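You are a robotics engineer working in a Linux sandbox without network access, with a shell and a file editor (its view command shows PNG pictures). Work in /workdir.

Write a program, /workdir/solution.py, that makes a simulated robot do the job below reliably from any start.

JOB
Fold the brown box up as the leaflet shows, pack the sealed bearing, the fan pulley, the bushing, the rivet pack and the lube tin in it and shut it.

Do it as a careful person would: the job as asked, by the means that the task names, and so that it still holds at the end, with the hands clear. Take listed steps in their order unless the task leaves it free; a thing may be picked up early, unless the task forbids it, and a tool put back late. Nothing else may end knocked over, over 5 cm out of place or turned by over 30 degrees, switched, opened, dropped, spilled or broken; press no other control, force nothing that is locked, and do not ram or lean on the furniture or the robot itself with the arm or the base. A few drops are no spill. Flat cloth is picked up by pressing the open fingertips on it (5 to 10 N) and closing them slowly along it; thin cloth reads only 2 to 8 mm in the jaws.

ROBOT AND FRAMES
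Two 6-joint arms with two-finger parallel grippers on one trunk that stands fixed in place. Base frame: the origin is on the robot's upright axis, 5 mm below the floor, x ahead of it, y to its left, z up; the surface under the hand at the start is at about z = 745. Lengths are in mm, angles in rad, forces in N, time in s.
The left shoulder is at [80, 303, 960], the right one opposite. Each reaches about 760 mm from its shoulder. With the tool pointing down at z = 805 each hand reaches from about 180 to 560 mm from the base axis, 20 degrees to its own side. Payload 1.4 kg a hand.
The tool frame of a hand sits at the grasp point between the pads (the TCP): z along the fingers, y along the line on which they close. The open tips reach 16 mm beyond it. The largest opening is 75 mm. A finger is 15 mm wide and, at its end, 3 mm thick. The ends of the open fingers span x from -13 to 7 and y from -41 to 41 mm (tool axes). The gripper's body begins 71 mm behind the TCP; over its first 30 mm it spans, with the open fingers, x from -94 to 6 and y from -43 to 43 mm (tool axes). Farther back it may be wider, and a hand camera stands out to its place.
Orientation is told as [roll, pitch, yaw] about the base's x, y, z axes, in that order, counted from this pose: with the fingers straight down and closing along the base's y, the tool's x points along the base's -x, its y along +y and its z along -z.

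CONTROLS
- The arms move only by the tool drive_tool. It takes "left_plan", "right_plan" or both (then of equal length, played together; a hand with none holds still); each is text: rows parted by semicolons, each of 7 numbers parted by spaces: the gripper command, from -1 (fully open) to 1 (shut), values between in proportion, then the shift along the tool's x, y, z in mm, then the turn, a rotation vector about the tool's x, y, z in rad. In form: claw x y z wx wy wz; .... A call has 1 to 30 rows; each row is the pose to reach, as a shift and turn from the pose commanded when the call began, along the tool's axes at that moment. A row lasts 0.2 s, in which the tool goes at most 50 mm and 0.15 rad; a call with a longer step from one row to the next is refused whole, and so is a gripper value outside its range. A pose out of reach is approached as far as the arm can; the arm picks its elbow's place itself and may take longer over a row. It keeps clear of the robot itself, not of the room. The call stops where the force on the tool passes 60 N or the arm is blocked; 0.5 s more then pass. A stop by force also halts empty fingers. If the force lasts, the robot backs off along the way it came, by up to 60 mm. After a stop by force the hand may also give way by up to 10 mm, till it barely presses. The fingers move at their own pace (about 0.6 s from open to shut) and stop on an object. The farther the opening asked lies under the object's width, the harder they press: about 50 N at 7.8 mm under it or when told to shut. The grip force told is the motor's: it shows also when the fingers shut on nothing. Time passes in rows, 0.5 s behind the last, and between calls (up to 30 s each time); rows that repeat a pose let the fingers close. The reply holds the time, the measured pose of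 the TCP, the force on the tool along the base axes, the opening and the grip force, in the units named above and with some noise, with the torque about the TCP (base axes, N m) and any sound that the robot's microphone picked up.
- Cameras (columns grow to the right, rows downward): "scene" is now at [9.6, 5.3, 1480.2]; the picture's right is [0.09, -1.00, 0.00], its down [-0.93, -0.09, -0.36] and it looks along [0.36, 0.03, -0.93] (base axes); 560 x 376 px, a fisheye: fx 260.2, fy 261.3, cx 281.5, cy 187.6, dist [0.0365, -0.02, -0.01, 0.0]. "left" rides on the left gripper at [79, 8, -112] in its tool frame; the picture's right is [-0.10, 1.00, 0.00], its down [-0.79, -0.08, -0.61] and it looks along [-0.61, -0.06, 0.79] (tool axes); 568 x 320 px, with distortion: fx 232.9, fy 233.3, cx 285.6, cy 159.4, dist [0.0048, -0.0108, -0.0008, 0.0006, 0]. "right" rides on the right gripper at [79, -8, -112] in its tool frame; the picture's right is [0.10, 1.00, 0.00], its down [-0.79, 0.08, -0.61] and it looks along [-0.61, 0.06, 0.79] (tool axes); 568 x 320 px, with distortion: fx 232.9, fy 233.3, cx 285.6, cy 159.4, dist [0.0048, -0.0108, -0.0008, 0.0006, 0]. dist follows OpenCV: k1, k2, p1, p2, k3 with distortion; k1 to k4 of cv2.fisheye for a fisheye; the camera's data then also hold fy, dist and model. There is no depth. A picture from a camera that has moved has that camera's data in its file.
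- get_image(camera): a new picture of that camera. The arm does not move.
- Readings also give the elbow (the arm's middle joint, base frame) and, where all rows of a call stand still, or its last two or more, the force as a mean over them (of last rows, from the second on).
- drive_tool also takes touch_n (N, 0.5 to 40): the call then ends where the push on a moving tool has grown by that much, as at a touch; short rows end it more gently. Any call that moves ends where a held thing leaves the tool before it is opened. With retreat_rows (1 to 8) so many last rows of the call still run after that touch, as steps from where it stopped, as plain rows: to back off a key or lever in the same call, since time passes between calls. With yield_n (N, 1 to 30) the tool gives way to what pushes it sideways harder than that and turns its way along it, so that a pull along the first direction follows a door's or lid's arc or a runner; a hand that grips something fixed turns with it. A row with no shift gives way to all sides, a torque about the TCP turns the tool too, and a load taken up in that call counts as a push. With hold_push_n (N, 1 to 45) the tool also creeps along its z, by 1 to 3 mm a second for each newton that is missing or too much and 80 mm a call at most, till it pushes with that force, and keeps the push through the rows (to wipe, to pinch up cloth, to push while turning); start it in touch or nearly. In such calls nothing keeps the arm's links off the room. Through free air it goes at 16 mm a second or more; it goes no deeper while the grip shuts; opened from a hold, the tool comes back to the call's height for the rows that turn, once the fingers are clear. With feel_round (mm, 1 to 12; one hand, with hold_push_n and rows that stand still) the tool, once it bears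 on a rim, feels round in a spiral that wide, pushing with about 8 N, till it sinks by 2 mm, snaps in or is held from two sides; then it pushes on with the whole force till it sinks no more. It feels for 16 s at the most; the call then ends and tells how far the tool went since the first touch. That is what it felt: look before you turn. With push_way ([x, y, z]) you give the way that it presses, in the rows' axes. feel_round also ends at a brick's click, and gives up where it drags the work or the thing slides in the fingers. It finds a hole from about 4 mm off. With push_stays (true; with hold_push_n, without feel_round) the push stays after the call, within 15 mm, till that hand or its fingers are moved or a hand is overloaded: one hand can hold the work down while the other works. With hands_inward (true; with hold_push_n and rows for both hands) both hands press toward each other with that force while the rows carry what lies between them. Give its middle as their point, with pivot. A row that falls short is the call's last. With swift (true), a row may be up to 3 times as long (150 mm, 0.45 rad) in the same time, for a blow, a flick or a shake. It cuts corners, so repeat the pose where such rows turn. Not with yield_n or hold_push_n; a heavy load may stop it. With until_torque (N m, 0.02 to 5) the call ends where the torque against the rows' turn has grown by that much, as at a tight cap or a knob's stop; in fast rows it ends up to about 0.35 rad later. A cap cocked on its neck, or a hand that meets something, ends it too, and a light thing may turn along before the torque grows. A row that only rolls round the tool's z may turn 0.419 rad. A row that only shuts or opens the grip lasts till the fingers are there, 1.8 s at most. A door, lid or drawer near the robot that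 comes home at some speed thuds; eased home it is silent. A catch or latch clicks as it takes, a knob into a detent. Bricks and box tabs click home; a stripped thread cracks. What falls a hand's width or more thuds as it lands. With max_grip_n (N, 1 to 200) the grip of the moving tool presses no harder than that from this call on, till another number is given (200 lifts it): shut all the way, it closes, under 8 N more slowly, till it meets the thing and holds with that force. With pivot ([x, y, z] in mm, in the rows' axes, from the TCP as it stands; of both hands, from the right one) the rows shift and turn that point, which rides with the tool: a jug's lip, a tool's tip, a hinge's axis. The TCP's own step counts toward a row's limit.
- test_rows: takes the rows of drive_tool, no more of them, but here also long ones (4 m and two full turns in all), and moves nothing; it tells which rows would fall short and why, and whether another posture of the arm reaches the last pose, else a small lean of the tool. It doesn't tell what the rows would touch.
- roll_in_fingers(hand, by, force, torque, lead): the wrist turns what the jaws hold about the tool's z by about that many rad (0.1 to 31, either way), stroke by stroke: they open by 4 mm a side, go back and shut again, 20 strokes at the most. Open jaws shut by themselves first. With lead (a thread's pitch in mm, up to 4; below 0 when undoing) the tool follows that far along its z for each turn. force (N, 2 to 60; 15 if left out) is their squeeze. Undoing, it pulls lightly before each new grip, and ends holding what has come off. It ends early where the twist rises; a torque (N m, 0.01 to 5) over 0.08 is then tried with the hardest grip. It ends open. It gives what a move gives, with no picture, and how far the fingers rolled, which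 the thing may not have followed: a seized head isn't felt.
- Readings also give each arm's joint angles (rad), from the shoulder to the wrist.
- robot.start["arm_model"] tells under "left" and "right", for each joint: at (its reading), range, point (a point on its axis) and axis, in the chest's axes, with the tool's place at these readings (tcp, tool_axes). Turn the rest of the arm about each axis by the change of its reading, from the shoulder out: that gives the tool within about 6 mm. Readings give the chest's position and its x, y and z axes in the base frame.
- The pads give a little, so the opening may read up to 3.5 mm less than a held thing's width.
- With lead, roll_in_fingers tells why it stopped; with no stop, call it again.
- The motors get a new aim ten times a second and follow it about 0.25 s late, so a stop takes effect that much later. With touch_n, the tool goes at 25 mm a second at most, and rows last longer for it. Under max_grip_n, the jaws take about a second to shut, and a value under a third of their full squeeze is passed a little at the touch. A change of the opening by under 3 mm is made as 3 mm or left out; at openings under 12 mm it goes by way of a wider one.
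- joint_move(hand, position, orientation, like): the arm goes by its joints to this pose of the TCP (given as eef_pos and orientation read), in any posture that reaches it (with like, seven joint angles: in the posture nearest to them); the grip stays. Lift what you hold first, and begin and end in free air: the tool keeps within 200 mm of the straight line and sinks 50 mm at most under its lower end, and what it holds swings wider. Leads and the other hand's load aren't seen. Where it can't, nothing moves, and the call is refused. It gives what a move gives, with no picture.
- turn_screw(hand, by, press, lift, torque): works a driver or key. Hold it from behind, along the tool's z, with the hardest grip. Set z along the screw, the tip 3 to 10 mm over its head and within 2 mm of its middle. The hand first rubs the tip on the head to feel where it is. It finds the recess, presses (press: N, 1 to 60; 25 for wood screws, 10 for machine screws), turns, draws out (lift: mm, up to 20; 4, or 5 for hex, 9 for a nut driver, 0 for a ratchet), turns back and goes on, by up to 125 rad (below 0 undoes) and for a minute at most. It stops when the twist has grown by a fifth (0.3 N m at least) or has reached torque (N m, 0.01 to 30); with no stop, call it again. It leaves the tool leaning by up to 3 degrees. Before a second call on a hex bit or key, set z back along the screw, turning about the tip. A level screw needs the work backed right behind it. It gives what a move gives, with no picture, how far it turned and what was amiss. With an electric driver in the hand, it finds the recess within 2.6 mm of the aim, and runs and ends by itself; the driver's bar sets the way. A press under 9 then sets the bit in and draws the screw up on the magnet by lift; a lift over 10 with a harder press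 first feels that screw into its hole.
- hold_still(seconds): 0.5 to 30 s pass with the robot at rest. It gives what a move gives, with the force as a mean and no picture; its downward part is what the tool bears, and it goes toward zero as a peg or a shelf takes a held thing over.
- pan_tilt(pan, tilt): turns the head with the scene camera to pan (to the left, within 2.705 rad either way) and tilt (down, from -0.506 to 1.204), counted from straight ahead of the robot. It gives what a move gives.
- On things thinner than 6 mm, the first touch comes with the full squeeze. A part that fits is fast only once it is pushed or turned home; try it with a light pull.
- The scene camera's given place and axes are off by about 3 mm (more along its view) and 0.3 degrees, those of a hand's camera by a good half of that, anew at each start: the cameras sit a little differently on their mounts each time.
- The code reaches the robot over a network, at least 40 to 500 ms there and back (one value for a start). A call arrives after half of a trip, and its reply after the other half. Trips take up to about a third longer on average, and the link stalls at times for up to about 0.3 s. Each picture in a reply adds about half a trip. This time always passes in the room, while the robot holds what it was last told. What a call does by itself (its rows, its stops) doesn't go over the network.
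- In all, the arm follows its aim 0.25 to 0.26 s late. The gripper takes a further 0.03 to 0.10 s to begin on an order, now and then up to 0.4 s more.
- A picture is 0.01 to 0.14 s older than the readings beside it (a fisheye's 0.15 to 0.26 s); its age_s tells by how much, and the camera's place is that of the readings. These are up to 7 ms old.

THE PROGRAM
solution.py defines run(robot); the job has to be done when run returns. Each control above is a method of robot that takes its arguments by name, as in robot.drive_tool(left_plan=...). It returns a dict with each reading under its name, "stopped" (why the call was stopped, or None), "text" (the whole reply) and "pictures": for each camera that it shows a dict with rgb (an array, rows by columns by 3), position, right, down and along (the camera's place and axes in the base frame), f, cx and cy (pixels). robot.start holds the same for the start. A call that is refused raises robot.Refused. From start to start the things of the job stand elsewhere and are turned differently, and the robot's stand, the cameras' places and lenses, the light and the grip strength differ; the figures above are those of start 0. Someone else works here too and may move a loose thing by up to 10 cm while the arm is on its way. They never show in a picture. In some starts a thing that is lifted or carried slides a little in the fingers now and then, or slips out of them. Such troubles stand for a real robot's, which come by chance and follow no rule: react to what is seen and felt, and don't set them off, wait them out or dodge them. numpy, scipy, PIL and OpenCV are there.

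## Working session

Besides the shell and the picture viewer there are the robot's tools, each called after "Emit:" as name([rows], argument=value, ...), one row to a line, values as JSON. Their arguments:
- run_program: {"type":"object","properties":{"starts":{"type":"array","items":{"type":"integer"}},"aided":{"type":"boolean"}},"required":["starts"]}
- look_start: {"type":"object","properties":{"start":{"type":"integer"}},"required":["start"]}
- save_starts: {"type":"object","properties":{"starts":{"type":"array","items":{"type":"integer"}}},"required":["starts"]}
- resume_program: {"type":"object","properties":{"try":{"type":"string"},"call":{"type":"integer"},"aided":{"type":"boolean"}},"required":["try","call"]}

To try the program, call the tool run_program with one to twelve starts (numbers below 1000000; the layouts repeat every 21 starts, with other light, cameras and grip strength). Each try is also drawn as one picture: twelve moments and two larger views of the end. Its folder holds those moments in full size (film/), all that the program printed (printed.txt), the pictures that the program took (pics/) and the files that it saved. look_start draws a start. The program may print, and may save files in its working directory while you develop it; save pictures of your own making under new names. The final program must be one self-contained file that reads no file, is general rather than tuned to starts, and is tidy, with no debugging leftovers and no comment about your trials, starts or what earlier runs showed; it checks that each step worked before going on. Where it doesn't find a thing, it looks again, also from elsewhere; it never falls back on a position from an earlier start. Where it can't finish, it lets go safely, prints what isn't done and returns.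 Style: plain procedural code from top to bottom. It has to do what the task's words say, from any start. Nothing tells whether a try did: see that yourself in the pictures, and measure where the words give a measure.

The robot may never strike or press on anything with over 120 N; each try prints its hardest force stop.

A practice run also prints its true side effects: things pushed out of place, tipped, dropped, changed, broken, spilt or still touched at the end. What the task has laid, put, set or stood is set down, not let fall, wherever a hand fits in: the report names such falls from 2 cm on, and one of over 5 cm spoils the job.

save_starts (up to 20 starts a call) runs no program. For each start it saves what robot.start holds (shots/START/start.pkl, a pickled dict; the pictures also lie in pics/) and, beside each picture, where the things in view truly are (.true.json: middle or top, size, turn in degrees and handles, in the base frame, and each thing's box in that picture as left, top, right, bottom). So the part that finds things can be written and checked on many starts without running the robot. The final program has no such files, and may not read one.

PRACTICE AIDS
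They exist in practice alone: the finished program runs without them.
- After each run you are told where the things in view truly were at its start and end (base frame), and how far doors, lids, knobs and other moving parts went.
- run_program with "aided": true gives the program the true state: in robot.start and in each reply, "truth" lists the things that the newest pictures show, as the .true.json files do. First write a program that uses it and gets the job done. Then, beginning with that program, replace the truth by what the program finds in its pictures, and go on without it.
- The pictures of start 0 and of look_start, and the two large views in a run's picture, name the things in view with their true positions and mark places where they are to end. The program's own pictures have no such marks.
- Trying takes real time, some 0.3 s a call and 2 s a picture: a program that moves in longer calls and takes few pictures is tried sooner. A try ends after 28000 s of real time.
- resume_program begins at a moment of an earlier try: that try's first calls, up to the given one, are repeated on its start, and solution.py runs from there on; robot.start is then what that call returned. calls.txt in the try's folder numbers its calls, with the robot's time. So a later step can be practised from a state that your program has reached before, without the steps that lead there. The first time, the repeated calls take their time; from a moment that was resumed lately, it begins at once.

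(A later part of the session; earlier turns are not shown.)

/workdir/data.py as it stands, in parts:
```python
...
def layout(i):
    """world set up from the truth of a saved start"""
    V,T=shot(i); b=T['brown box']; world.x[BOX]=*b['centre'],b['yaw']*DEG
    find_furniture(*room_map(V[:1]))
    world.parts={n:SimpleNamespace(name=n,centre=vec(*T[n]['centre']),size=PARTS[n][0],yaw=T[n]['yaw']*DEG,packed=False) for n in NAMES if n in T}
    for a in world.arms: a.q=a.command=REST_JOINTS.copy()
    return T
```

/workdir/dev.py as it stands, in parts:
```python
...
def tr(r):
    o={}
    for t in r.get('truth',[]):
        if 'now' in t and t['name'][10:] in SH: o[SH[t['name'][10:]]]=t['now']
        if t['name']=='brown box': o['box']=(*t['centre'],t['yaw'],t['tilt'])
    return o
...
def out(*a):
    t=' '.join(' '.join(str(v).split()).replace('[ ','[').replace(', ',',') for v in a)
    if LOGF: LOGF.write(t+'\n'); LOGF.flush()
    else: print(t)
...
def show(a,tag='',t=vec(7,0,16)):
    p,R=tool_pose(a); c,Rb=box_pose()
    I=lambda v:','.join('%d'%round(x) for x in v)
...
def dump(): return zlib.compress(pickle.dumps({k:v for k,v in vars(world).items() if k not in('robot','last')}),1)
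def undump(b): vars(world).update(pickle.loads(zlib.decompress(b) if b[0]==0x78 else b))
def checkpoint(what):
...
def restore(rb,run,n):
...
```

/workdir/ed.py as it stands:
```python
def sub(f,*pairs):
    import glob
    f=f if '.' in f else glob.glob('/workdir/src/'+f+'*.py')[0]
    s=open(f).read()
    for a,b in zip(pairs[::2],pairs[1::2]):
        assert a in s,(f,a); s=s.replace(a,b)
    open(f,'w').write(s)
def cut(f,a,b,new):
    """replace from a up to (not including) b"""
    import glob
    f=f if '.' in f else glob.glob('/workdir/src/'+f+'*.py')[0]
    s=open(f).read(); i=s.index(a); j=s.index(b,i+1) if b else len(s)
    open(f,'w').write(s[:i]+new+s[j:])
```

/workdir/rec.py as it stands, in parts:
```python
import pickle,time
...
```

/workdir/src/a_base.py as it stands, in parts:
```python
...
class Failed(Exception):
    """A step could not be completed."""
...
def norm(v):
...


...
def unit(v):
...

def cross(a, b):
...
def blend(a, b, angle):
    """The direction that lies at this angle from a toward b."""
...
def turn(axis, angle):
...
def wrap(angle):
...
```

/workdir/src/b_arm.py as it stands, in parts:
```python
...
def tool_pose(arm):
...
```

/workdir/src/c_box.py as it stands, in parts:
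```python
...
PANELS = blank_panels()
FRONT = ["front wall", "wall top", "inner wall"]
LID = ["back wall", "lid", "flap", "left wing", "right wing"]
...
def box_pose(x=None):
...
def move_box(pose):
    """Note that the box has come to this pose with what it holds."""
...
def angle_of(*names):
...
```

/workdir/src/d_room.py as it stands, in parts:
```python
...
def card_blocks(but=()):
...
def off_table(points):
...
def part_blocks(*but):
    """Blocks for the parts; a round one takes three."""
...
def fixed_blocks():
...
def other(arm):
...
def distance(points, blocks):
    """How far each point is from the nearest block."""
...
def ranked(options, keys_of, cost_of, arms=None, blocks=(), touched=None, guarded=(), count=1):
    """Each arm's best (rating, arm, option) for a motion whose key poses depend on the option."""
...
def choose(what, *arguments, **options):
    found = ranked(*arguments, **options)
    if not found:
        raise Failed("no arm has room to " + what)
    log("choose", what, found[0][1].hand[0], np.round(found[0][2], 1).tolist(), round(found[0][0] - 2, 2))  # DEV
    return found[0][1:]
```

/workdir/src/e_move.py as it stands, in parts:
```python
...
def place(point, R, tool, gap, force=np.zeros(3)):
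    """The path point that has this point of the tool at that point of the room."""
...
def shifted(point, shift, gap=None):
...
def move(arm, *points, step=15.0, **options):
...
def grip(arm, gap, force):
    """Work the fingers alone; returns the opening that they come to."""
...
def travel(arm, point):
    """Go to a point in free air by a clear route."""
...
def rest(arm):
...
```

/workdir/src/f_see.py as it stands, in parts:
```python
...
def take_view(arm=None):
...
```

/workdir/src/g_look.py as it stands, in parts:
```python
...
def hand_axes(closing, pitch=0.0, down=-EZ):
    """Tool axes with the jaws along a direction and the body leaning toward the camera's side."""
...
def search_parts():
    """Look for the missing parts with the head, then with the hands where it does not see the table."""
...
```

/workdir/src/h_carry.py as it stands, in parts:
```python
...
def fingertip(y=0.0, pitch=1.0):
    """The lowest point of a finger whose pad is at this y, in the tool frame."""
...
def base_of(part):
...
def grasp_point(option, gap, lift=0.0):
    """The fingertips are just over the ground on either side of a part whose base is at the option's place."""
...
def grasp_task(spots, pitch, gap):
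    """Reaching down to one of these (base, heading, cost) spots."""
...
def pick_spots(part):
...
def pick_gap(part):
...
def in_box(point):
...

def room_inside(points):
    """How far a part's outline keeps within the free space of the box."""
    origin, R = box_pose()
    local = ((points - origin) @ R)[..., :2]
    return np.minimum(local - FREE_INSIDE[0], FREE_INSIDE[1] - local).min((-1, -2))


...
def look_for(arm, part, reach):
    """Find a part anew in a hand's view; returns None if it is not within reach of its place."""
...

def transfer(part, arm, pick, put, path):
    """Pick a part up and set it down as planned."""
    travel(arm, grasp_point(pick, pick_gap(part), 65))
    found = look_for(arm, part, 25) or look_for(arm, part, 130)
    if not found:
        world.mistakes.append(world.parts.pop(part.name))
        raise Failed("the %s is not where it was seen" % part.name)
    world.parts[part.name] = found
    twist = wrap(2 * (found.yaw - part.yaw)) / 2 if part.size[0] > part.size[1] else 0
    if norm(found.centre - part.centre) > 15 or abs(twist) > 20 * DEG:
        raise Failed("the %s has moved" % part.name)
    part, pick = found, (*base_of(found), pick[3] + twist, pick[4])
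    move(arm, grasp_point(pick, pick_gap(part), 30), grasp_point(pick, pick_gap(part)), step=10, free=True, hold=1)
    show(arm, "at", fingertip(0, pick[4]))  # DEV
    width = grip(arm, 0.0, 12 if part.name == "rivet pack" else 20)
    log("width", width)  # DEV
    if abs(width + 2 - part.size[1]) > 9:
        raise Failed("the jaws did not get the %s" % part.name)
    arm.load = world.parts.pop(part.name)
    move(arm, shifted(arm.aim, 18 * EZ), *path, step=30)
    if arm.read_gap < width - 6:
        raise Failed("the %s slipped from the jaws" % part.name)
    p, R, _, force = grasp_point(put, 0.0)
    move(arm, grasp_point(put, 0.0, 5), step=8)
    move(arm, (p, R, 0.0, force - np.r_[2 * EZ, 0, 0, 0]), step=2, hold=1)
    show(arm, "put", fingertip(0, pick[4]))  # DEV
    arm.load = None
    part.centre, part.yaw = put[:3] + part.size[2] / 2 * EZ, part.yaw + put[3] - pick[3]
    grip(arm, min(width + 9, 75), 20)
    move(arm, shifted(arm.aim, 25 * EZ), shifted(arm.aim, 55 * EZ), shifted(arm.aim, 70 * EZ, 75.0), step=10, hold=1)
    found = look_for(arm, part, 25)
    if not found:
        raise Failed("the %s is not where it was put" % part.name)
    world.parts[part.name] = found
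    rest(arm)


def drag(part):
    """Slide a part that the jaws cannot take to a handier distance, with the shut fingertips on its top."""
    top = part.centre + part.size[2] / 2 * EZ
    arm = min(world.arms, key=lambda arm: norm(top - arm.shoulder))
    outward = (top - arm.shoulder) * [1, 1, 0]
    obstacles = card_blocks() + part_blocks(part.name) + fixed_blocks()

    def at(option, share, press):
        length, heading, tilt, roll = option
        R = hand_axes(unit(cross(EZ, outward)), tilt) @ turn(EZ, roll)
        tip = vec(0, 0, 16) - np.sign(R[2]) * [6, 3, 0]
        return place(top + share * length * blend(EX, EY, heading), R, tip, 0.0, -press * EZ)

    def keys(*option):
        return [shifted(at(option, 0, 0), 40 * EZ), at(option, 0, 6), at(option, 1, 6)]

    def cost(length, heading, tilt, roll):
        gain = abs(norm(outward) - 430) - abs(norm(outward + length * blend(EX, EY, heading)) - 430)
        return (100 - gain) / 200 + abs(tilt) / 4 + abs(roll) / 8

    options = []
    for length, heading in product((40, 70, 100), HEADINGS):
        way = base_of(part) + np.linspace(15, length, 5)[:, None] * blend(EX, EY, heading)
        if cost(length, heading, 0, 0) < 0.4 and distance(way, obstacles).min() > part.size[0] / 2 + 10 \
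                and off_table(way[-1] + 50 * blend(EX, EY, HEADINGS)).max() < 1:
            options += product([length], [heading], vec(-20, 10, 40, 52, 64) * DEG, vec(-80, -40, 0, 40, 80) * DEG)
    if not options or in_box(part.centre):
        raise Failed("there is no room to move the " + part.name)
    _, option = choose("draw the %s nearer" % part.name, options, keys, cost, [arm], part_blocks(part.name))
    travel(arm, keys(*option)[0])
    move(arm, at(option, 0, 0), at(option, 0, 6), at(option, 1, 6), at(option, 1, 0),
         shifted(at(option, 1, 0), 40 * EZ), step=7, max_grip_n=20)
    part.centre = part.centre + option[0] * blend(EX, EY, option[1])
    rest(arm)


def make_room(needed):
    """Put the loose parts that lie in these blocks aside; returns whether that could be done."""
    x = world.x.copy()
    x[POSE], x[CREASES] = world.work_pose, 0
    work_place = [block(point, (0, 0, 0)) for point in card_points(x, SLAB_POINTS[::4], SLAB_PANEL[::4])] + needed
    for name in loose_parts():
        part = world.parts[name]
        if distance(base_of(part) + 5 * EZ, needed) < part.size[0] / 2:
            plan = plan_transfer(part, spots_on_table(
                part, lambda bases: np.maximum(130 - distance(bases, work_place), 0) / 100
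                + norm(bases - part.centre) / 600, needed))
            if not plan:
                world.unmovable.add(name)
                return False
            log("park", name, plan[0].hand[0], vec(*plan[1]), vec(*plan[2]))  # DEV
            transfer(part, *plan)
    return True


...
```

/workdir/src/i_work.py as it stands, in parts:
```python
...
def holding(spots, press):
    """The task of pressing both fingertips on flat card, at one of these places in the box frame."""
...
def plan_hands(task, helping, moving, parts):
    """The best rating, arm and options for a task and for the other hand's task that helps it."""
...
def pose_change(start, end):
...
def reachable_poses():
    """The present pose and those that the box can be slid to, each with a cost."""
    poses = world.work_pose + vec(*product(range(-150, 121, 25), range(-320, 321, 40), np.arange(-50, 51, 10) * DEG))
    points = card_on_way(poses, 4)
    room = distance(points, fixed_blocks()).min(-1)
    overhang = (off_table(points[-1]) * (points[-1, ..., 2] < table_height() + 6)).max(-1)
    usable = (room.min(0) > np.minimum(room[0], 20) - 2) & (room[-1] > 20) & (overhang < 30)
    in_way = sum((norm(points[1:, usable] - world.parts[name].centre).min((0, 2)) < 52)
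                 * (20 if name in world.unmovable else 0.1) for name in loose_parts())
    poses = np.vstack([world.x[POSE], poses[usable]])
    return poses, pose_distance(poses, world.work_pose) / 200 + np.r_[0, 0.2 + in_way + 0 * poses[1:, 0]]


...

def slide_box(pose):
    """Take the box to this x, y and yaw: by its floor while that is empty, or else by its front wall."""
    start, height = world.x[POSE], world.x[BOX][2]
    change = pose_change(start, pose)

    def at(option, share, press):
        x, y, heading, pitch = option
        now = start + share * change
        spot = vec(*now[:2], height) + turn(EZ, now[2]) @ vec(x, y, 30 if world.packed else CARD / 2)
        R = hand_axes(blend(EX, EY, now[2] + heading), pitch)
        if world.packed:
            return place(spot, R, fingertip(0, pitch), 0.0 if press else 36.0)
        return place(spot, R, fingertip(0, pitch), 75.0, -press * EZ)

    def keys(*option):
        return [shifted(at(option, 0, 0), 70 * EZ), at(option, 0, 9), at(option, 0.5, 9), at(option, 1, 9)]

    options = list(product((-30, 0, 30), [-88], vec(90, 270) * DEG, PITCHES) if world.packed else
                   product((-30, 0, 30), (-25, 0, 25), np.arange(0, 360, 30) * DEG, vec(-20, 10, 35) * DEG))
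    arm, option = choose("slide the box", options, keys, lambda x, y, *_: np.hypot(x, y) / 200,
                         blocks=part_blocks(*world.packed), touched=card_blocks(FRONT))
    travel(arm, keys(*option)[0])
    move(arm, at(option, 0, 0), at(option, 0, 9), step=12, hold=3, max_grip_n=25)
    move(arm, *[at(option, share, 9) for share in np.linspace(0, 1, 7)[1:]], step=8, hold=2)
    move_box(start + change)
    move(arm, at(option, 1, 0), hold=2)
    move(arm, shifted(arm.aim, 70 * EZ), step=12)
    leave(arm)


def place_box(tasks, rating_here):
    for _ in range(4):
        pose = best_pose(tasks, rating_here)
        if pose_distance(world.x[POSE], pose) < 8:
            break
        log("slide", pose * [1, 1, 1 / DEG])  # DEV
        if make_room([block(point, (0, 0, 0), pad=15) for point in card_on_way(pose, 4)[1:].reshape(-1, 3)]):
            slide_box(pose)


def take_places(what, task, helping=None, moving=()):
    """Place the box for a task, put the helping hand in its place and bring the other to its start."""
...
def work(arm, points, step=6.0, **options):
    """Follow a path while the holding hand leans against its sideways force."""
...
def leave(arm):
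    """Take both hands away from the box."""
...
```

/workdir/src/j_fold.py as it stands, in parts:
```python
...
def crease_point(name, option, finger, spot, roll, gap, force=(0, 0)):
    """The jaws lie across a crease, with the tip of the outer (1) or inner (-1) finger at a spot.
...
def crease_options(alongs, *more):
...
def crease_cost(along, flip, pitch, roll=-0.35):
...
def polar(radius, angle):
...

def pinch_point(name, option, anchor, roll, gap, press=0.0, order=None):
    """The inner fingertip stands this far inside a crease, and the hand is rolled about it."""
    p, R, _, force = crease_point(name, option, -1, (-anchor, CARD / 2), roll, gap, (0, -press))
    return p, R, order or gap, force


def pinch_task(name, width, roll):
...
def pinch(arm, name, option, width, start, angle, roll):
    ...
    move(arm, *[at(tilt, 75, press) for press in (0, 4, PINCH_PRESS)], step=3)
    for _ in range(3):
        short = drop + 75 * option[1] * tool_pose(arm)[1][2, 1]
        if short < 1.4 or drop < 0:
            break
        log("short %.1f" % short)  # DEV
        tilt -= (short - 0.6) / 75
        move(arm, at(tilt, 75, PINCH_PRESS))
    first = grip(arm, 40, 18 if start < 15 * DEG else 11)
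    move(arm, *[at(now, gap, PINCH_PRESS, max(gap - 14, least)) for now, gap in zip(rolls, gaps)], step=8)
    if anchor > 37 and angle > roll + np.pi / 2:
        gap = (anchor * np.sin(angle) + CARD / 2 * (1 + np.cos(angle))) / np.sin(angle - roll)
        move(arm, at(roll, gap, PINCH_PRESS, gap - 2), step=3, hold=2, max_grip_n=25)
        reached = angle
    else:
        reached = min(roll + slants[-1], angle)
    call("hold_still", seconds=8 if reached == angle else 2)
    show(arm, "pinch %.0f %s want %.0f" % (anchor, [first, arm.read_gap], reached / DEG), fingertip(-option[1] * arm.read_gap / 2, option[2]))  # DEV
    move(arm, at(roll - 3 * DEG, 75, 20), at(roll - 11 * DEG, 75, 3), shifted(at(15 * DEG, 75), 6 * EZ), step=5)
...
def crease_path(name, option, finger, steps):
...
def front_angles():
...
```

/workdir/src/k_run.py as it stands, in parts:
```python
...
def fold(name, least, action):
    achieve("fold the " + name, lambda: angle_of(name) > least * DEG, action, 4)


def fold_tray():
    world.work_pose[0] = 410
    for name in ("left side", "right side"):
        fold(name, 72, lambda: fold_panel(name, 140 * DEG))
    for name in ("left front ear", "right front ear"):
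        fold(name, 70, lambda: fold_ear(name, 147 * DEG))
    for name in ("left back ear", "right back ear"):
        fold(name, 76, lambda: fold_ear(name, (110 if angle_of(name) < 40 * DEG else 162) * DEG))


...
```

Emit:
resume_program(try="049_start49", call=77, aided=true)

```text
start 49: the program ran to its end; ended at 342 s after 99 calls; force stops 0; side effects: spares box is still touched; picture: runs/054_start49/film.png
truly, at the start (base frame, mm): brown box middle [455.0, -88.0, 734.0], turned -21.0 degrees; sealed bearing middle [279.0, -386.0, 741.0], turned 58.0 degrees; brown box inside top [456.0, -86.0, 736.0], turned -21.0 degrees; fan pulley middle [470.0, -399.0, 743.0], turned 59.0 degrees; bushing middle [198.0, -451.0, 741.0], turned 135.0 degrees; rivet pack middle [345.0, 198.0, 743.0], turned 91.0 degrees; lube tin middle [466.0, 329.0, 742.0], turned 138.0 degrees; brown box inner wall middle [394.0, -246.0, 734.0], turned to 0.0 degrees (shut 90.0, open 0.0); brown box wall top middle [404.0, -221.0, 734.0], turned to -0.0 degrees (shut 90.0, open 0.0); brown box front wall middle [413.0, -196.0, 734.0], turned to -0.0 degrees (shut 90.0, open 0.0); brown box left side middle [338.0, -43.0, 734.0], turned to 0.0 degrees (shut 90.0, open 0.0); brown box left back ear middle [380.0, 65.0, 734.0], turned to 0.0 degrees (shut 90.0, open 0.0); brown box right front ear middle [530.0, -243.0, 734.0], turned to -0.0 degrees (shut 90.0, open 0.0); brown box left front ear middle [296.0, -152.0, 734.0], turned to -0.0 degrees (shut 90.0, open 0.0); brown box left lid wing middle [430.0, 168.0, 734.0], turned to 0.0 degrees (shut 90.0, open 0.0); brown box back wall middle [497.0, 20.0, 734.0], turned to -0.0 degrees (shut 90.0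, open 0.0)
truly, at the end (base frame, mm): brown box middle [456.0, -88.0, 734.0], turned -21.0 degrees; brown box inside top [457.0, -87.0, 736.0], turned -21.0 degrees; bushing middle [198.0, -451.0, 741.0], turned 135.0 degrees; rivet pack middle [345.0, 198.0, 743.0], turned 91.0 degrees; lube tin middle [466.0, 329.0, 742.0], turned 138.0 degrees; brown box left side middle [339.0, -43.0, 736.0], turned to 4.4 degrees (shut 90.0, open 0.0); brown box left back ear middle [381.0, 64.0, 736.0], turned to 0.0 degrees (shut 90.0, open 0.0); brown box left front ear middle [297.0, -152.0, 736.0], turned to 0.0 degrees (shut 90.0, open 0.0); brown box back wall middle [498.0, 20.0, 734.0], turned to 0.0 degrees (shut 90.0, open 0.0); brown box front wall middle [414.0, -196.0, 734.0], turned to 0.0 degrees (shut 90.0, open 0.0); brown box inner wall middle [394.0, -247.0, 734.0], turned to -0.0 degrees (shut 90.0, open 0.0); brown box left lid wing middle [431.0, 167.0, 734.0], turned to 0.0 degrees (shut 90.0, open 0.0); brown box right side middle [573.0, -134.0, 734.0], turned to 0.0 degrees (shut 90.0, open 0.0); brown box lid middle [538.0, 123.0, 734.0], turned to -0.0 degrees (shut 90.0, open 0.0); brown box right back ear middle [615.0, -26.0, 734.0], turned to 0.0 degrees (shut 90.0, open 0.0); brown box right lid wing middle [647.0, 84.0, 734.0], turned to 0.0 degrees (shut 90.0, open 0.0)
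truly, parts that move: brown box inner wall turns from 90 (shut) to 0 (open) degrees: 0 at the start, 0 to 0 on the way, -0 at the end; brown box wall top turns from 90 (shut) to 0 (open) degrees: -0 at the start, -0 to -0 on the way, -0 at the end; brown box front wall turns from 90 (shut) to 0 (open) degrees: -0 at the start, -0 to -0 on the way, 0 at the end; brown box left side turns from 90 (shut) to 0 (open) degrees: 0 at the start, 0 to 20 on the way, 4.4 at the end; brown box left back ear turns from 90 (shut) to 0 (open) degrees: 0 at the start, 0 to 0 on the way, 0 at the end; brown box right front ear turns from 90 (shut) to 0 (open) degrees: -0 at the start, -0 to -0 on the way, -0 at the end; brown box left front ear turns from 90 (shut) to 0 (open) degrees: -0 at the start, -0 to -0 on the way, 0 at the end; brown box left lid wing turns from 90 (shut) to 0 (open) degrees: 0 at the start, 0 to 0 on the way, 0 at the end
```

```bash
cd /workdir && cat runs/054_start49/log.txt
```

```text
L82 0.97 @457,-91,-21 err2,-3,2,0
## 30 33 4 17
grip -88,-7,-2.5 -151,-6,-4.8 gap 62.7 8.7 F 1,1,25 T 15,-67,7 box=(455,-88,734,-21,0)
push -88,-6,-2.2 -150,-5,-2.3 gap 61.9 15.1 F -7,-2,30 T 20,-108,-19 Ls=2
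5/14 8/13 10/13 12/12 0/0
end -89,-6,-2.1 -136,-6,5.4 gap 47.9 0.0 F -5,-0,29 T 21,-82,1 Ls=0
## 30 33 8 20
grip -86,-6,-2.6 -150,-4,-4.7 gap 64.6 10.5 F 0,1,25 T 13,-91,-6 
push -88,-4,-2.5 -150,-4,-1.9 gap 61.6 14.8 F -8,2,26 T 23,-91,-16 Ls=3
6/14 9/14
end -98,-4,-2.0 -150,-4,3.2 gap 52.4 14.5 F -9,2,30 T 22,-92,-11 Ls=9
## 20 33 8 20
grip -84,-6,-2.0 -157,-6,-4.0 gap 73.0 7.1 F 1,-1,32 T 12,-58,6 Ls=0
push -86,-3,-1.3 -149,-3,-3.0 gap 63.5 14.8 F -7,-1,27 T 9,-90,-11 
4/14
end -88,-3,-1.6 -149,-3,-0.1 gap 60.8 13.8 F -9,0,28 T 8,-92,-5 Ls=4
## 10 33 4 17
grip -86,-3,-1.5 -154,-3,-3.7 gap 67.6 5.2 F 3,-1,30 T -2,-67,-1 Ls=1
push -86,-0,-0.6 -148,-0,-1.6 gap 62.7 12.7 F -4,-1,29 T 1,-103,-3 
5/12 8/11 10/11 12/17 15/17 17/15
end -87,-0,-0.4 -147,0,11.2 gap 61.6 14.8 F -6,-1,31 T -1,-108,-5 Ls=17
## 10 33 8 20
grip -86,-2,-1.6 -153,-2,-3.8 gap 66.5 7.2 F 2,-2,30 T -0,-53,10 Ls=2
push -86,-0,-1.2 -149,-0,-2.2 gap 63.1 16.8 F -8,-0,30 T 3,-99,-4 
6/16 10/17 11/16 15/18 17/16 20/12
end -87,-0,-0.9 -147,-0,11.8 gap 61.6 12.3 F -11,-1,29 T 3,-96,-14 Ls=20
L152 0.96 Ls0(4)
## 10 42 9 24
grip -83,-4,-0.9 -154,-3,-3.1 gap 70.7 6.1 F 3,-3,40 T -1,-110,3 Ls=4
push -83,-2,-1.8 -150,-2,-3.6 gap 66.9 22.9 F -5,-2,36 T 13,-113,-25 
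8/22 11/21 14/19 17/22
end -83,0,-0.9 -148,0,7.5 gap 65.7 22.5 F -10,0,36 T -1,-120,-16 Ls=17
## 0 42 12 28
grip -85,3,-0.4 -150,3,-2.9 gap 64.6 6.1 F 1,-2,40 T 6,-127,-2 Ls=5
push -85,-7,-1.1 -149,-7,-1.5 gap 64.2 28.9 F -13,1,39 T 9,-123,-4 Ls=7
10/28 13/27 16/25 18/24
end -84,6,-0.8 -147,6,7.8 gap 63.5 24.1 F -13,-1,36 T 10,-109,-4 Ls=18
```

```bash
cd /workdir && cat dry.py mkworlds.py; cat > t7.py <<'EOF'
from data import *
for i in range(21):
    T=layout(i); world.packed=set(); o=[]
    for n in('left side','right side'):
        t=pinch_task(n,48,31*DEG); r=plan_hands(t,None,(),part_blocks())
        o.append('%s %.2f %s %s'%(n[0],r[0]-2,r[1] and r[1].hand[0],r[2] and np.round(r[2],1).tolist()))
    print(i,(world.x[POSE]*[1,1,1/DEG]).round(),*o)
EOF
python3 t7.py | grep -v leaflet
```

```text
"""kinematic dry run of the whole job on a layout: catches coding and planning errors"""
import sys,time,traceback,pickle,numpy as np,copy
import dev
from dev import *
class Fake:
    n=0;t=0;note={}
    class Refused(Exception):pass
def send(arms,commands,**o):
    Fake.n+=1;Fake.t+=len(commands)*.2+.9
    for k,a in enumerate(arms):
        a.command,a.gap=commands[-1,k,:6],commands[-1,k,6]; a.q=getattr(a,'_read',a.command); a.read_p=chain(a,a.q)[0]
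        near=[p.size[1] for p in world.parts.values() if norm(p.centre-tool_pose(a)[0])<25]+([a.load.size[1]] if a.load else [])
        a.read_gap=max([a.gap]+near)
    return len(commands)
pc=dev.plan_commands
def plan(arm,*a):
    p=pc(arm,*a); arm._read=p.read; return p
def nop(*a,**k): return [0]
rh=dev.roll_hem
def roll(): rh(); world.clicks=2
def setup(i):
    dev.plan_commands=plan; dev.send_rows=send
    for f in('call','show','look','take_view','scan_table','checkpoint'): setattr(dev,f,nop)
    dev.look_for=lambda a,p,r:copy.copy(p); dev.roll_hem=roll
    undump(open(f'worlds/{i}.pkl','rb').read()); world.robot=Fake(); world.unmovable=set(); world.last={}
    s=np.sign(np.cos(world.x[69])); world.front_arm=world.arms[int(s>0)]; world.work_pose=vec(435,-120*s,(90-93*s)*DEG)
    for a in world.arms: a.q=a.command=REST_JOINTS.copy(); a.aim=here(a); a.limits[1,0]=-.58
if __name__=='__main__':
  verbose='-v' in sys.argv
  for i in [a for a in sys.argv[1:] if a[0]!='-']:
    setup(int(i)); Fake.n=0; o=[]; t0=time.time()
    def lg(*a):
        if verbose: out(*a)
        elif a[0]=='plan': o.append('%s%.1f'%(a[2],a[-1]))
        elif a[0]=='slide': o.append('@%d,%d,%d'%tuple(a[1]))
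        elif a[0] in('park','pack'): o.append(a[0]+':'+a[1][0]+a[2]+('' if a[0]=='park' or in_box(a[4][:3]) else '~'))
        elif a[0]=='carry' and a[1]>95: o.append('^%d'%a[1])
        elif a[0]=='choose' and 'draw' in a[1]: o.append('drag')
    dev.log=lg; dev.print=lambda *a:(o.append('!'+a[0]) if '!'+a[0] not in o else 0) if not verbose else print(*a)
    try:
        if '-p' in sys.argv: undump(open(f'worlds/{i}_fold_lid.pkl','rb').read())
        for f in (fold_tray,fold_front,fold_lid,pack_parts,shut_box)[3*('-p' in sys.argv):]: f(); o.append('|'); open(f'worlds/{i}_{f.__name__}.pkl','wb').write(dump())
    except Exception as e: o.append('EXC %r %s'%(e,[f'{f.name}:{f.lineno}' for f in traceback.extract_tb(e.__traceback__)[-3:]] if not isinstance(e,Failed) else ''))
    print(i,*o,'calls',Fake.n,'cpu %d'%(time.time()-t0),flush=True)
"""worlds/N.pkl: furniture from pictures, things from truth"""
from data import *
import dev
os.makedirs('worlds',exist_ok=True)
for d in sorted(glob.glob('runs/04[6-9]*')+glob.glob('runs/05*')):
    i=int(d.split('start')[1])%21
    if os.path.exists(f'worlds/{i}.pkl'): continue
    _,T0=shot(i); V=[]
    for n,v,T in run_views(d):
        V.append(v)
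        if len(V)==2: break
    T={**T0,**T}; b=T['brown box']; world.x[BOX]=*b['centre'],b['yaw']*DEG
    print(i,end=' '); find_furniture(*room_map(V))
    world.parts={n:SimpleNamespace(name=n,centre=vec(*T[n]['centre'][:2],table_height()+PARTS[n][0][2]/2),size=PARTS[n][0],yaw=T[n]['yaw']*DEG) for n in NAMES}
    world.doubts,world.mistakes,world.packed,world.tray_ready={},[],set(),False
    world.unmovable=set(); vars(world).pop('open_view',0)
    open(f'worlds/{i}.pkl','wb').write(dump())
0 [ 442. -243.   20.] l 0.72 r [-25.0, -1.0, 0.3] r 0.38 r [0.0, -1.0, 0.3]
1 [468. -57. 175.] l -2.00 None None r 0.87 r [0.0, 1.0, 0.3]
2 [445.  58.  33.] l 0.99 l [0.0, -1.0, 0.2] r 0.69 l [-25.0, 1.0, 0.2]
3 [429.   8. -15.] l 0.86 r [0.0, 1.0, 0.3] r -0.10 r [25.0, -1.0, 0.3]
4 [460. -89. 140.] l 0.86 r [25.0, -1.0, 0.2] r 0.99 r [0.0, 1.0, 0.2]
5 [488.  -5.  25.] l 0.75 l [25.0, -1.0, 0.3] r -2.00 None None
6 [477.  45. -24.] l 0.41 r [-25.0, 1.0, 0.3] r -2.00 None None
7 [455. -88. -21.] l 0.99 r [0.0, 1.0, 0.2] r 0.04 r [25.0, -1.0, 0.2]
8 [ 485. -149.   -8.] l 0.93 r [0.0, 1.0, 0.3] r -2.00 None None
9 [502.  87.  45.] l 0.93 l [0.0, -1.0, 0.3] r 0.41 l [-25.0, 1.0, 0.3]
10 [ 436. -360.  -17.] l 0.59 r [0.0, 1.0, 0.3] r 0.48 r [0.0, -1.0, 0.0]
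11 [486.   2. -29.] l 0.80 r [-25.0, 1.0, 0.3] r -2.00 None None
12 [493. -16.  -3.] l 0.44 r [-25.0, 1.0, 0.5] r -2.00 None None
13 [424.  81.  13.] l 0.99 l [0.0, -1.0, 0.2] r 0.51 l [-25.0, 1.0, 0.2]
14 [414. -57. -10.] l 0.99 r [0.0, 1.0, 0.2] r 0.38 r [25.0, -1.0, 0.2]
15 [367. -94.   7.] l -2.00 None None r 0.88 r [0.0, -1.0, 0.0]
16 [512.  13.  27.] l 0.37 l [25.0, -1.0, 0.3] r -2.00 None None
17 [ 438. -299.   16.] l 0.80 r [-25.0, -1.0, 0.3] r 0.61 r [0.0, 1.0, 0.0]
18 [ 380. -100.    5.] l -2.00 None None r 0.77 r [25.0, -1.0, 0.0]
19 [ 439. -212.  -27.] l 0.99 r [0.0, 1.0, 0.2] r 0.91 r [0.0, -1.0, 0.2]
20 [446. -77. -16.] l 0.99 r [0.0, 1.0, 0.2] r -0.04 r [25.0, -1.0, 0.2]
```

```bash
cd /workdir && cat > t7.py <<'EOF'
from data import *
import dev
dev.log=lambda *a:0
for i in range(21):
    if os.path.exists(f'worlds/{i}.pkl'): undump(open(f'worlds/{i}.pkl','rb').read())
    else: layout(i)
    o=[]
    for n,p in world.parts.items():
        r=min(norm((p.centre-a.shoulder)[:2]) for a in world.arms)
        best=max([0]+[x[0] for pitch in GRASP_PITCHES for x in ranked(*grasp_task(pick_spots(p),pitch,pick_gap(p)),blocks=part_blocks(n))])
        if best<2.3: o.append('%s %s r%d %.1f'%(n,p.centre[:2].round(),r,best-2))
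    print(i,len(world.parts),*o)
EOF
python3 t7.py; cat src/g_find.py | sed -n 95,188p
```

```text
0 5
1 5
2 5 fan pulley [ 757. -239.] r699 -2.0 lube tin [702. 433.] r655 -0.1
3 5 rivet pack [650. 190.] r600 -2.0
4 5 lube tin [714.  34.] r706 -2.0
5 5
6 5
7 5
8 5
9 5 bushing [702. -66.] r683 -2.0
10 5 rivet pack [ 706. -101.] r675 -2.0
11 5 fan pulley [ 700. -197.] r648 0.2 rivet pack [562. 475.] r531 0.0
12 5 rivet pack [702. 296.] r642 -0.1
13 5 fan pulley [691. -50.] r678 -2.0
14 5
15 5
16 5
17 5 bushing [ 344. -665.] r462 0.3 lube tin [651.  29.] r650 0.1
18 5
19 5 rivet pack [758. 159.] r712 -2.0
20 5 rivet pack [637. 283.] r577 -2.0 lube tin [743. 182.] r693 -2.0


# ---------------------------------------------------------------- finding the parts

TABLE_COLOUR, CARD_COLOUR = (105, 120, 140), (150, 115, 75)
# Each part's size, the colour of its sides, the discs or rectangles on its top, and the least score of a match.
PARTS = {
    "sealed bearing": (vec(52, 52, 16), (75, 75, 78), [(52, (140, 138, 140)), (40, (55, 52, 50)),
                                                       (27, (140, 138, 140)), (15, (30, 30, 34))], 0.56),
    "fan pulley": (vec(56, 56, 16), (36, 35, 36), [(56, (46, 43, 43)), (9, (13, 12, 13))], 0.7),
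    "bushing": (vec(38, 38, 17), (95, 72, 36), [(38, (146, 113, 58)), (18, (38, 35, 30))], 0.6),
    "rivet pack": (vec(62, 40, 21), (120, 40, 38), [((62, 40), (175, 65, 60)), ((48, 24), (203, 201, 202))], 0.55),
    "lube tin": (vec(50, 50, 20), (50, 72, 108), [(50, (95, 125, 167)), ((35, 17), (190, 190, 194))], 0.63)}


def features(colour):
    """Brightness and two hues, in which light and colour cast are mere offsets."""
    return np.float32(np.log(colour) @ vec((0.17, 1, 0.7), (0.17, 0, -1.4), (0.17, -1, 0.7)))


def part_pattern(name, yaw, scale, step, slant, ground):
    """How a part looks at the level of its top, seen at a slant, and which pixels belong to it."""
    size, side, layers, _ = PARTS[name]
    grid = level_grid(0, size[0] / 2 + 16 + size[2] * norm(slant), step)[..., :2]
    image, nearest = np.zeros(grid.shape[:2] + (3,)) + ground, np.inf
    for depth, shape, colour in [(depth, layers[0][0], side) for depth in (1, 0.66, 0.33)] \
            + [(0, *layer) for layer in layers]:
        points = (grid - depth * size[2] * slant) @ turn(EZ, yaw)[:2, :2] / scale
        outside = norm(points) - shape / 2 if np.isscalar(shape) else (np.abs(points) - vec(*shape) / 2).max(-1)
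        image += np.clip(0.5 - outside / step, 0, 1)[..., None] * (colour - image)
        nearest = np.minimum(nearest, outside)
    return features(cv2.GaussianBlur(image, (0, 0), 1.2)), nearest < 8


def match_part(view, name, grid, yaws, scales, slant, ground):
    """For each point of a grid, how well a part fits there, and the yaw and scale at which it does."""
    step, pixels = norm(grid[0, 1] - grid[0, 0]), project(view, grid)
    image, hidden = features(sample(view.colour, pixels, 4)), sample(view.hidden, pixels, 1)
    options, scores = list(product(yaws, scales)), []
    for yaw, scale in options:
        pattern, area = part_pattern(name, yaw, scale, step, slant, ground)
        weights, pattern = area / area.sum(), pattern - pattern[area].mean(0)
        mean, own = correlate(image, weights), dot(pattern, pattern)[area].mean()
        spread = correlate(dot(image, image), weights) - dot(mean, mean)
        shared = sum(correlate(image[..., k], weights * pattern[..., k]) for k in range(3))
        scores.append(2 * shared / (spread + own))
    return np.max(scores, 0) * (correlate(hidden, weights) < 0.3), vec(*options)[np.argmax(scores, 0)]


def yaws_of(name, count):
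    return [0.0] if np.isscalar(PARTS[name][2][-1][0]) else np.arange(count) * np.pi / count


def find_part(view, name, near, reach, ground=TABLE_COLOUR):
    """The best fit of a part that stands within reach of a point."""
    size = PARTS[name][0]
    top, camera = near + size[2] * EZ, camera_pose(view, world.x)[0]
    fine = np.clip(0.7 * norm(camera - top) / view.picture["f"], 1, 2.5)
    yaws, scales = yaws_of(name, 9), [1]
    for step, half in ((2.5, reach), (fine, 5)):
        slant = np.clip((camera - top)[:2] / (camera - near)[2], -1.5, 1.5)
        grid = level_grid(top, half + 65, step)
        scores, options = match_part(view, name, grid, yaws, scales, slant, ground)
        best = np.unravel_index(np.argmax(scores - (norm(grid - top) > half)), scores.shape)
        top, (yaw, scale) = grid[best], options[best]
        yaws, scales = yaw + vec(-12, -6, 0, 6, 12) * DEG if len(yaws) > 1 else yaws, (0.93, 1, 1.07)
    return SimpleNamespace(name=name, centre=top - size[2] / 2 * EZ, size=size * [scale, scale, 1], yaw=yaw,
                           score=scores[best])


def scan_table(view, names):
    """Look for these parts all over the table, and note where they are."""
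    grid = level_grid(vec(480, 0, table_height() + 18), vec(440, 900), 3)
    free = (off_table(grid) < 40) & (sample(covered(view, world.leaflet), project(view, grid)) == 0)
    matches = []
    for name in names:
        scores = match_part(view, name, grid, yaws_of(name, 4), [1], np.zeros(2), TABLE_COLOUR)[0] * free
        for _ in range(3):
            spot = grid.reshape(-1, 3)[scores.argmax()]
            if scores.max() > 0.3:
                matches.append(find_part(view, name, spot - 18 * EZ, 14))
            scores *= norm(grid - spot) > 35
        if name not in world.parts:
            matches.append(find_part(view, name, box_point(0, 0, CARD / 2), 110, CARD_COLOUR))
    settled = {name: part for name, part in world.parts.items() if name not in names}
    for part in sorted(matches, key=lambda part: -part.score):
        taken = list(settled.values()) + [mistake for mistake in world.mistakes if mistake.name == part.name]
        if part.name not in settled and part.score > PARTS[part.name][3] \
                and all(norm(part.centre - item.centre) > 30 for item in taken):
            if part.name not in world.parts or norm(part.centre - world.parts[part.name].centre) > 12: log("saw", part.name, part.centre[:2].round(), "%.2f" % part.score)  # DEV
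            settled[part.name] = part
    world.parts.update(settled)
```

```bash
cd /workdir && cp -r src old/src_049 && python3 - <<'EOF'
from ed import *
cut('i_work','def slide_box(pose):','def place_box(','''def upright_walls():
    return [name for name in WALLS if angle_of(name) > 70 * DEG]


def slide_box(pose):
    """Take the box to this x, y and yaw: by an upright wall or, while it has none, by pressing on its floor."""
    start, origin, walls = world.x[POSE], box_pose()[0].copy(), upright_walls()
    change = pose_change(start, pose)

    def at(option, share, held=True):
        wall, along, flip, pitch = option
        if walls:
            angle = angle_of(walls[wall])
            p, R, gap, force = crease_point(walls[wall], option[1:], 0, polar(26, angle), angle - 88 * DEG,
                                            0.0 if held else 26.0)
        else:
            p, R, gap, force = crease_point(WALLS[wall], option[1:], 0, (-100, CARD / 2), 0.0, 75.0, (0, -12 * held))
        turning = turn(EZ, share * change[2])
        return origin + share * change * [1, 1, 0] + turning @ (p - origin), turning @ R, gap, force

    def keys(*option):
        return [shifted(at(option, 0, False), 55 * EZ)] + [at(option, share) for share in (0, 0.5, 1)]

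    options = [(wall, *option) for wall in range(len(walls or WALLS)) for option in crease_options((-45, 0, 45))]
    arm, option = choose("slide the box", options, keys, lambda _, *option: crease_cost(*option),
                         blocks=part_blocks(*world.packed), touched=card_blocks(FRONT))
    travel(arm, keys(*option)[0])
    move(arm, at(option, 0, False), step=10, free=True)
    move(arm, at(option, 0), hold=4, max_grip_n=25)
    move(arm, *[at(option, share) for share in np.linspace(0, 1, 7)[1:]], step=10, hold=2, free=bool(walls))
    move_box(start + change)
    move(arm, at(option, 1, False), hold=3)
    move(arm, shifted(arm.aim, 40 * EZ), shifted(arm.aim, 70 * EZ, 75.0), step=12)
    leave(arm)


''')
sub('i_work','np.r_[0, 0.2 + in_way + 0 * poses[1:, 0]]','np.r_[0, in_way + np.full(usable.sum(), effort)]',
'    poses = np.vstack([world.x[POSE], poses[usable]])\n','    poses, effort = np.vstack([world.x[POSE], poses[usable]]), 0.2 if upright_walls() else 3\n')
sub('c_box','FRONT = [','WALLS = ["left side", "right side", "front wall"]\nFRONT = [')
sub('k_run','''    for name in ("left side", "right side"):
''','''    for name in sorted(WALLS[:2], key=lambda name: -plan_hands(pinch_task(name, 48, 31 * DEG), None, (), [])[0]):
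''','tries=3','tries=6',' > least * DEG, action, 4)',' > least * DEG, action)')
cut('h_carry','def drag(part):','def make_room(','''def drag(part):
    """Hook the shut fingertips behind a part that the jaws cannot take, and draw it to a handier distance."""
    arm = min(world.arms, key=lambda arm: norm(part.centre - arm.shoulder))
    outward = (part.centre - arm.shoulder) * [1, 1, 0]
    obstacles = card_blocks() + part_blocks(part.name) + fixed_blocks()

    def at(option, share, press):
        length, heading, tilt, roll = option
        R, way = hand_axes(unit(cross(EZ, outward)), tilt) @ turn(EZ, roll), blend(EX, EY, heading)
        behind = rim_distance(part, heading) + 12 + 8 * np.cos(tilt)
        return place(base_of(part) + (share * length - behind) * way + 8 * EZ, R,
                     vec(0, 0, 16) - np.sign(R[2]) * [6, 3, 0], 0.0, -press * EZ)

    def keys(*option):
        return [shifted(at(option, 0, 0), 55 * EZ), at(option, 0, 3), at(option, 1, 3)]

    def cost(length, heading, tilt, roll):
        gain = abs(norm(outward) - 430) - abs(norm(outward + length * blend(EX, EY, heading)) - 430)
        return (120 - gain) / 200 + abs(tilt) / 2 + abs(roll) / 8

    options = []
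    for length, heading in product((45, 80, 120), HEADINGS):
        way = base_of(part) + np.linspace(15, length - 10, 5)[:, None] * blend(EX, EY, heading)
        if cost(length, heading, 0, 0) < 0.5 and distance(way, obstacles).min() > part.size[0] / 2 + 10 \\
                and off_table(way[-1] + 50 * blend(EX, EY, HEADINGS)).max() < 1:
            options += product([length], [heading], vec(-20, 10, 30, 42, 50, 57, 64, 70) * DEG,
                               vec(-100, -75, -45, 0, 45, 75, 100) * DEG)
    if not options or in_box(part.centre):
        raise Failed("there is no room to move the " + part.name)
    _, option = choose("draw the %s nearer" % part.name, options, keys, cost, [arm], part_blocks(part.name))
    travel(arm, keys(*option)[0])
    part = confirm(arm, part)
    move(arm, at(option, 0, 0), at(option, 0, 3), step=7, hold=1, max_grip_n=20)
    show(arm, "hook", arm.aim[3][3:])  # DEV
    move(arm, at(option, 1, 3), at(option, 0.9, 0), shifted(at(option, 0.9, 0), 55 * EZ), step=7)
    part.centre = part.centre + (option[0] - 12) * blend(EX, EY, option[1])
    rest(arm)


''')
sub('h_carry','def room_inside(points):','''def rim_distance(part, heading):
    if part.size[0] == part.size[1]:
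        return part.size[0] / 2
    return 0.5 / (np.abs(blend(EX, EY, heading - part.yaw)) / part.size).max()


def room_inside(points):''')
cut('h_carry','def transfer(part, arm','    move(arm, grasp_point(pick, pick_gap(part), 30)','''def confirm(arm, part):
    """The part as a hand above it sees it, provided that it still lies about where it was."""
    found = look_for(arm, part, 25) or look_for(arm, part, 130)
    if not found:
        world.mistakes.append(world.parts.pop(part.name))
        raise Failed("the %s is not where it was seen" % part.name)
    found.yaw = part.yaw + wrap(2 * (found.yaw - part.yaw)) / 2 * (part.size[0] > part.size[1])
    world.parts[part.name] = found
    if norm(found.centre - part.centre) > 15 or abs(found.yaw - part.yaw) > 20 * DEG:
        raise Failed("the %s has moved" % part.name)
    return found


def transfer(part, arm, pick, put, path):
    """Pick a part up and set it down as planned."""
    travel(arm, grasp_point(pick, pick_gap(part), 65))
    yaw, part = part.yaw, confirm(arm, part)
    pick = (*base_of(part), pick[3] + part.yaw - yaw, pick[4])
''')
sub('h_carry','''    width = grip(arm, 0.0, 12 if part.name == "rivet pack" else 20)
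''','''    width = min(grip(arm, 0.0, 12 if part.name == "rivet pack" else 25) for _ in range(2))
''','if abs(width + 2 - part.size[1]) > 9:','if abs(width + 1 - PARTS[part.name][0][1]) > 10:',
'''    if arm.read_gap < width - 6:
''','''    if arm.read_gap < 0.7 * width:
''','''    if not found:
        raise Failed("the %s is not where it was put" % part.name)
    world.parts[part.name] = found
    rest(arm)
''','''    if found:
        world.parts[part.name] = found
    rest(arm)
    search_parts()
''','grip(arm, min(width + 9, 75), 20)','grip(arm, min(arm.read_gap + 9, 75), 20)')
sub('j_fold','''def pinch_point(name, option, anchor, roll, gap, press=0.0, order=None):''','''def pinch_point(name, option, anchor, roll, gap, press=0.0, order=None, push=0.0):''',
'roll, gap, (0, -press))','roll, gap, (-push, -press))',
'''    first = grip(arm, 40, 18 if start < 15 * DEG else 11)
    move(arm, *[at(now, gap, PINCH_PRESS, max(gap - 14, least)) for now, gap in zip(rolls, gaps)], step=8)
''','''    first = grip(arm, 45, 10)
    if start < 12 * DEG:
        # Only friction lifts a flat edge, so the arm adds to the squeeze till the crease has given way.
        first, press = min(first, gaps[0]), PINCH_PRESS + world.edge_push - 3
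        move(arm, at(tilt, first, press, 45, world.edge_push))
        move(arm, *[at(now, first, press, 45, world.edge_push) for now in (tilt / 2, 0, 0, *rolls[:3])],
             step=5, max_grip_n=12 + 1.2 * world.edge_push)
        show(arm, "edge %s" % [first, arm.read_gap, arm.read_grip], fingertip(-option[1] * arm.read_gap / 2, option[2]))  # DEV
        if arm.read_gap < 49 and arm.read_grip < 3:
            world.edge_push = min(world.edge_push + 3, 12)
        rolls, gaps = rolls[3:], gaps[3:]
    move(arm, *[at(now, gap, PINCH_PRESS, max(gap - 14, least), world.edge_push / 3) for now, gap in zip(rolls, gaps)],
         step=8, max_grip_n=15 if start < 12 * DEG else 11)
''')
EOF
grep -n "def begin" -A22 src/f_see.py
```

```text
258:def begin(robot):
259-    world.robot, world.parts, world.leaflet, world.walls, world.clicks = robot, {}, [], [], 0
260-    world.doubts, world.mistakes, world.tray_ready = {}, [], False
261-    world.packed, world.unmovable = set(), set()
262-    world.arms = [make_arm(robot.start, "left", 0), make_arm(robot.start, "right", len(CAL_MEAN))]
263-    world.x = np.r_[CAL_MEAN, CAL_MEAN, np.zeros(6), 430, 0, 744, 0, 1, np.zeros(len(PANELS))]
264-    world.spread = np.diag(np.r_[CAL_SPREAD, CAL_SPREAD, 3, 3, 4, np.full(3, 0.005), 8, 8, 8, 0.04, 0.015,
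265-                                 np.full(len(PANELS), 1e-3)] ** 2)
266-    world.table, world.table_warmth = block((600, 0, table_height()), (300, 500, 0.1)), -0.1
267-    for arm in world.arms:
268-        picture, arm.table_warmth = robot.start["pictures"][arm.hand], -0.1
269-        arm.camera = (picture["position"] - arm.read_p) @ arm.read_R, arm.read_R.T @ camera_axes(picture)
270-        arm.optics, arm.blind = dict(picture, rgb=None), make_view(picture, arm).gripper
271-
272-
```

```bash
cd /workdir && python3 - <<'EOF'
from ed import *
sub('f_see','world.packed, world.unmovable = set(), set()','world.packed, world.unmovable, world.edge_push = set(), set(), 6.0')
sub('dev.py',"def undump(b): vars(world).update(","def undump(b): vars(world).setdefault('edge_push',6.); vars(world).update(")
EOF
cat > exp.py <<'EOF'
import dev
from dev import *
def run(rb):
    restore(rb,'049_start39',351)
    first_wall, first_hem = front_angles()
    def at(option, wall, hem, effort=1.0, away=(0, 0)):
        spot = polar(55, wall) + polar(35, wall + hem) + polar(CARD / 2, wall + hem - np.pi / 2) + away
        roll = np.interp(hem / DEG, (80, 140), (-25, 0)) * DEG
        gap = max((55 * np.cos(wall) + 5 - spot[0]) / np.cos(roll), 38 if hem < np.pi / 2 else 0)
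        force = effort * polar(np.interp(wall + hem, (100 * DEG, 170 * DEG), (1.5, 6)), min(wall + hem + 10 * DEG, np.pi) + np.pi / 2)
        return crease_point("front wall", option, -1, spot, roll, gap, force)
    def keys(*option):
        return [at(option, first_wall, first_hem, 0, (15, 40)), at(option, first_wall, first_hem, 0, (15, 0)), at(option, np.pi / 2, np.pi / 2), at(option, np.pi / 2, 150 * DEG)]
    arm, option = take_places("roll the inner wall over", ([(-15,-1,0.)], keys, crease_cost), holding(FLOOR_SPOTS, 25), FRONT)
    def S(tag):
        t=tr(world.last); p,R=tool_pose(arm); c,Rb=box_pose()
        out(tag,'tip',(Rb.T@(p+R@fingertip(-option[1]*arm.read_gap/2,option[2])-c)+[0,91.5,0])[1:],'gap',arm.read_gap,arm.read_grip,'F',(Rb.T@world.last[arm.hand+'_contact_force'])[1:].round(),[t.get(k) for k in('F','T','I','Ls','Rs')],t.get('box'))
    move(arm, keys(*option)[1], step=10, free=True, max_grip_n=25)
    work(arm, [at(option, *s) for s in np.linspace((first_wall, first_hem, 0.5), (80 * DEG, 55 * DEG, 1), 8)], 9); S('a')
    work(arm, [at(option, 83 * DEG, hem, 1.2) for hem in np.linspace(60 * DEG, 120 * DEG, 12)], 9); S('b')
    C=lambda f,*st:crease_path("front wall",option,f,list(st))
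    work(arm, C(-1,((-34,36),-8,38,(1,-15))),2,hold=1); S('c')
    work(arm, C(-1,((-30,22),-5,34,(1,-18))),2,hold=1); S('d')
    work(arm, C(-1,((-26,12),-2,30,(1,-14))),2,hold=1); S('e')
    work(arm, C(1,((1.5,10),0,0,(0,-8))),3,max_grip_n=200,hold=5); S('squeeze')
    h=other(arm); move(h,shifted(h.aim,0),shifted(h.aim,70*EZ),step=20); rest(h); S('alone')
    for r in (10,20,30,40,50,58,64,70,75):
        a=r*DEG; z=20; gap=9.9*np.cos(a)+(49-z)*np.sin(a)
        p,R,g,f=crease_point("front wall",option,-1,(-8.4,z),a,gap,(0,-min(10+r/3,28)))
        f[3:]=R.T@(crease_point("front wall",option,0,(-3,50),0,0)[0]-16*EZ-p)*[0,1,1]
        move(arm,(p,R,g,f),step=4,hold=3); S('r%d'%r)
        if world.clicks: break
    take_view(arm); take_view()
EOF
```

```text
(no output)
```

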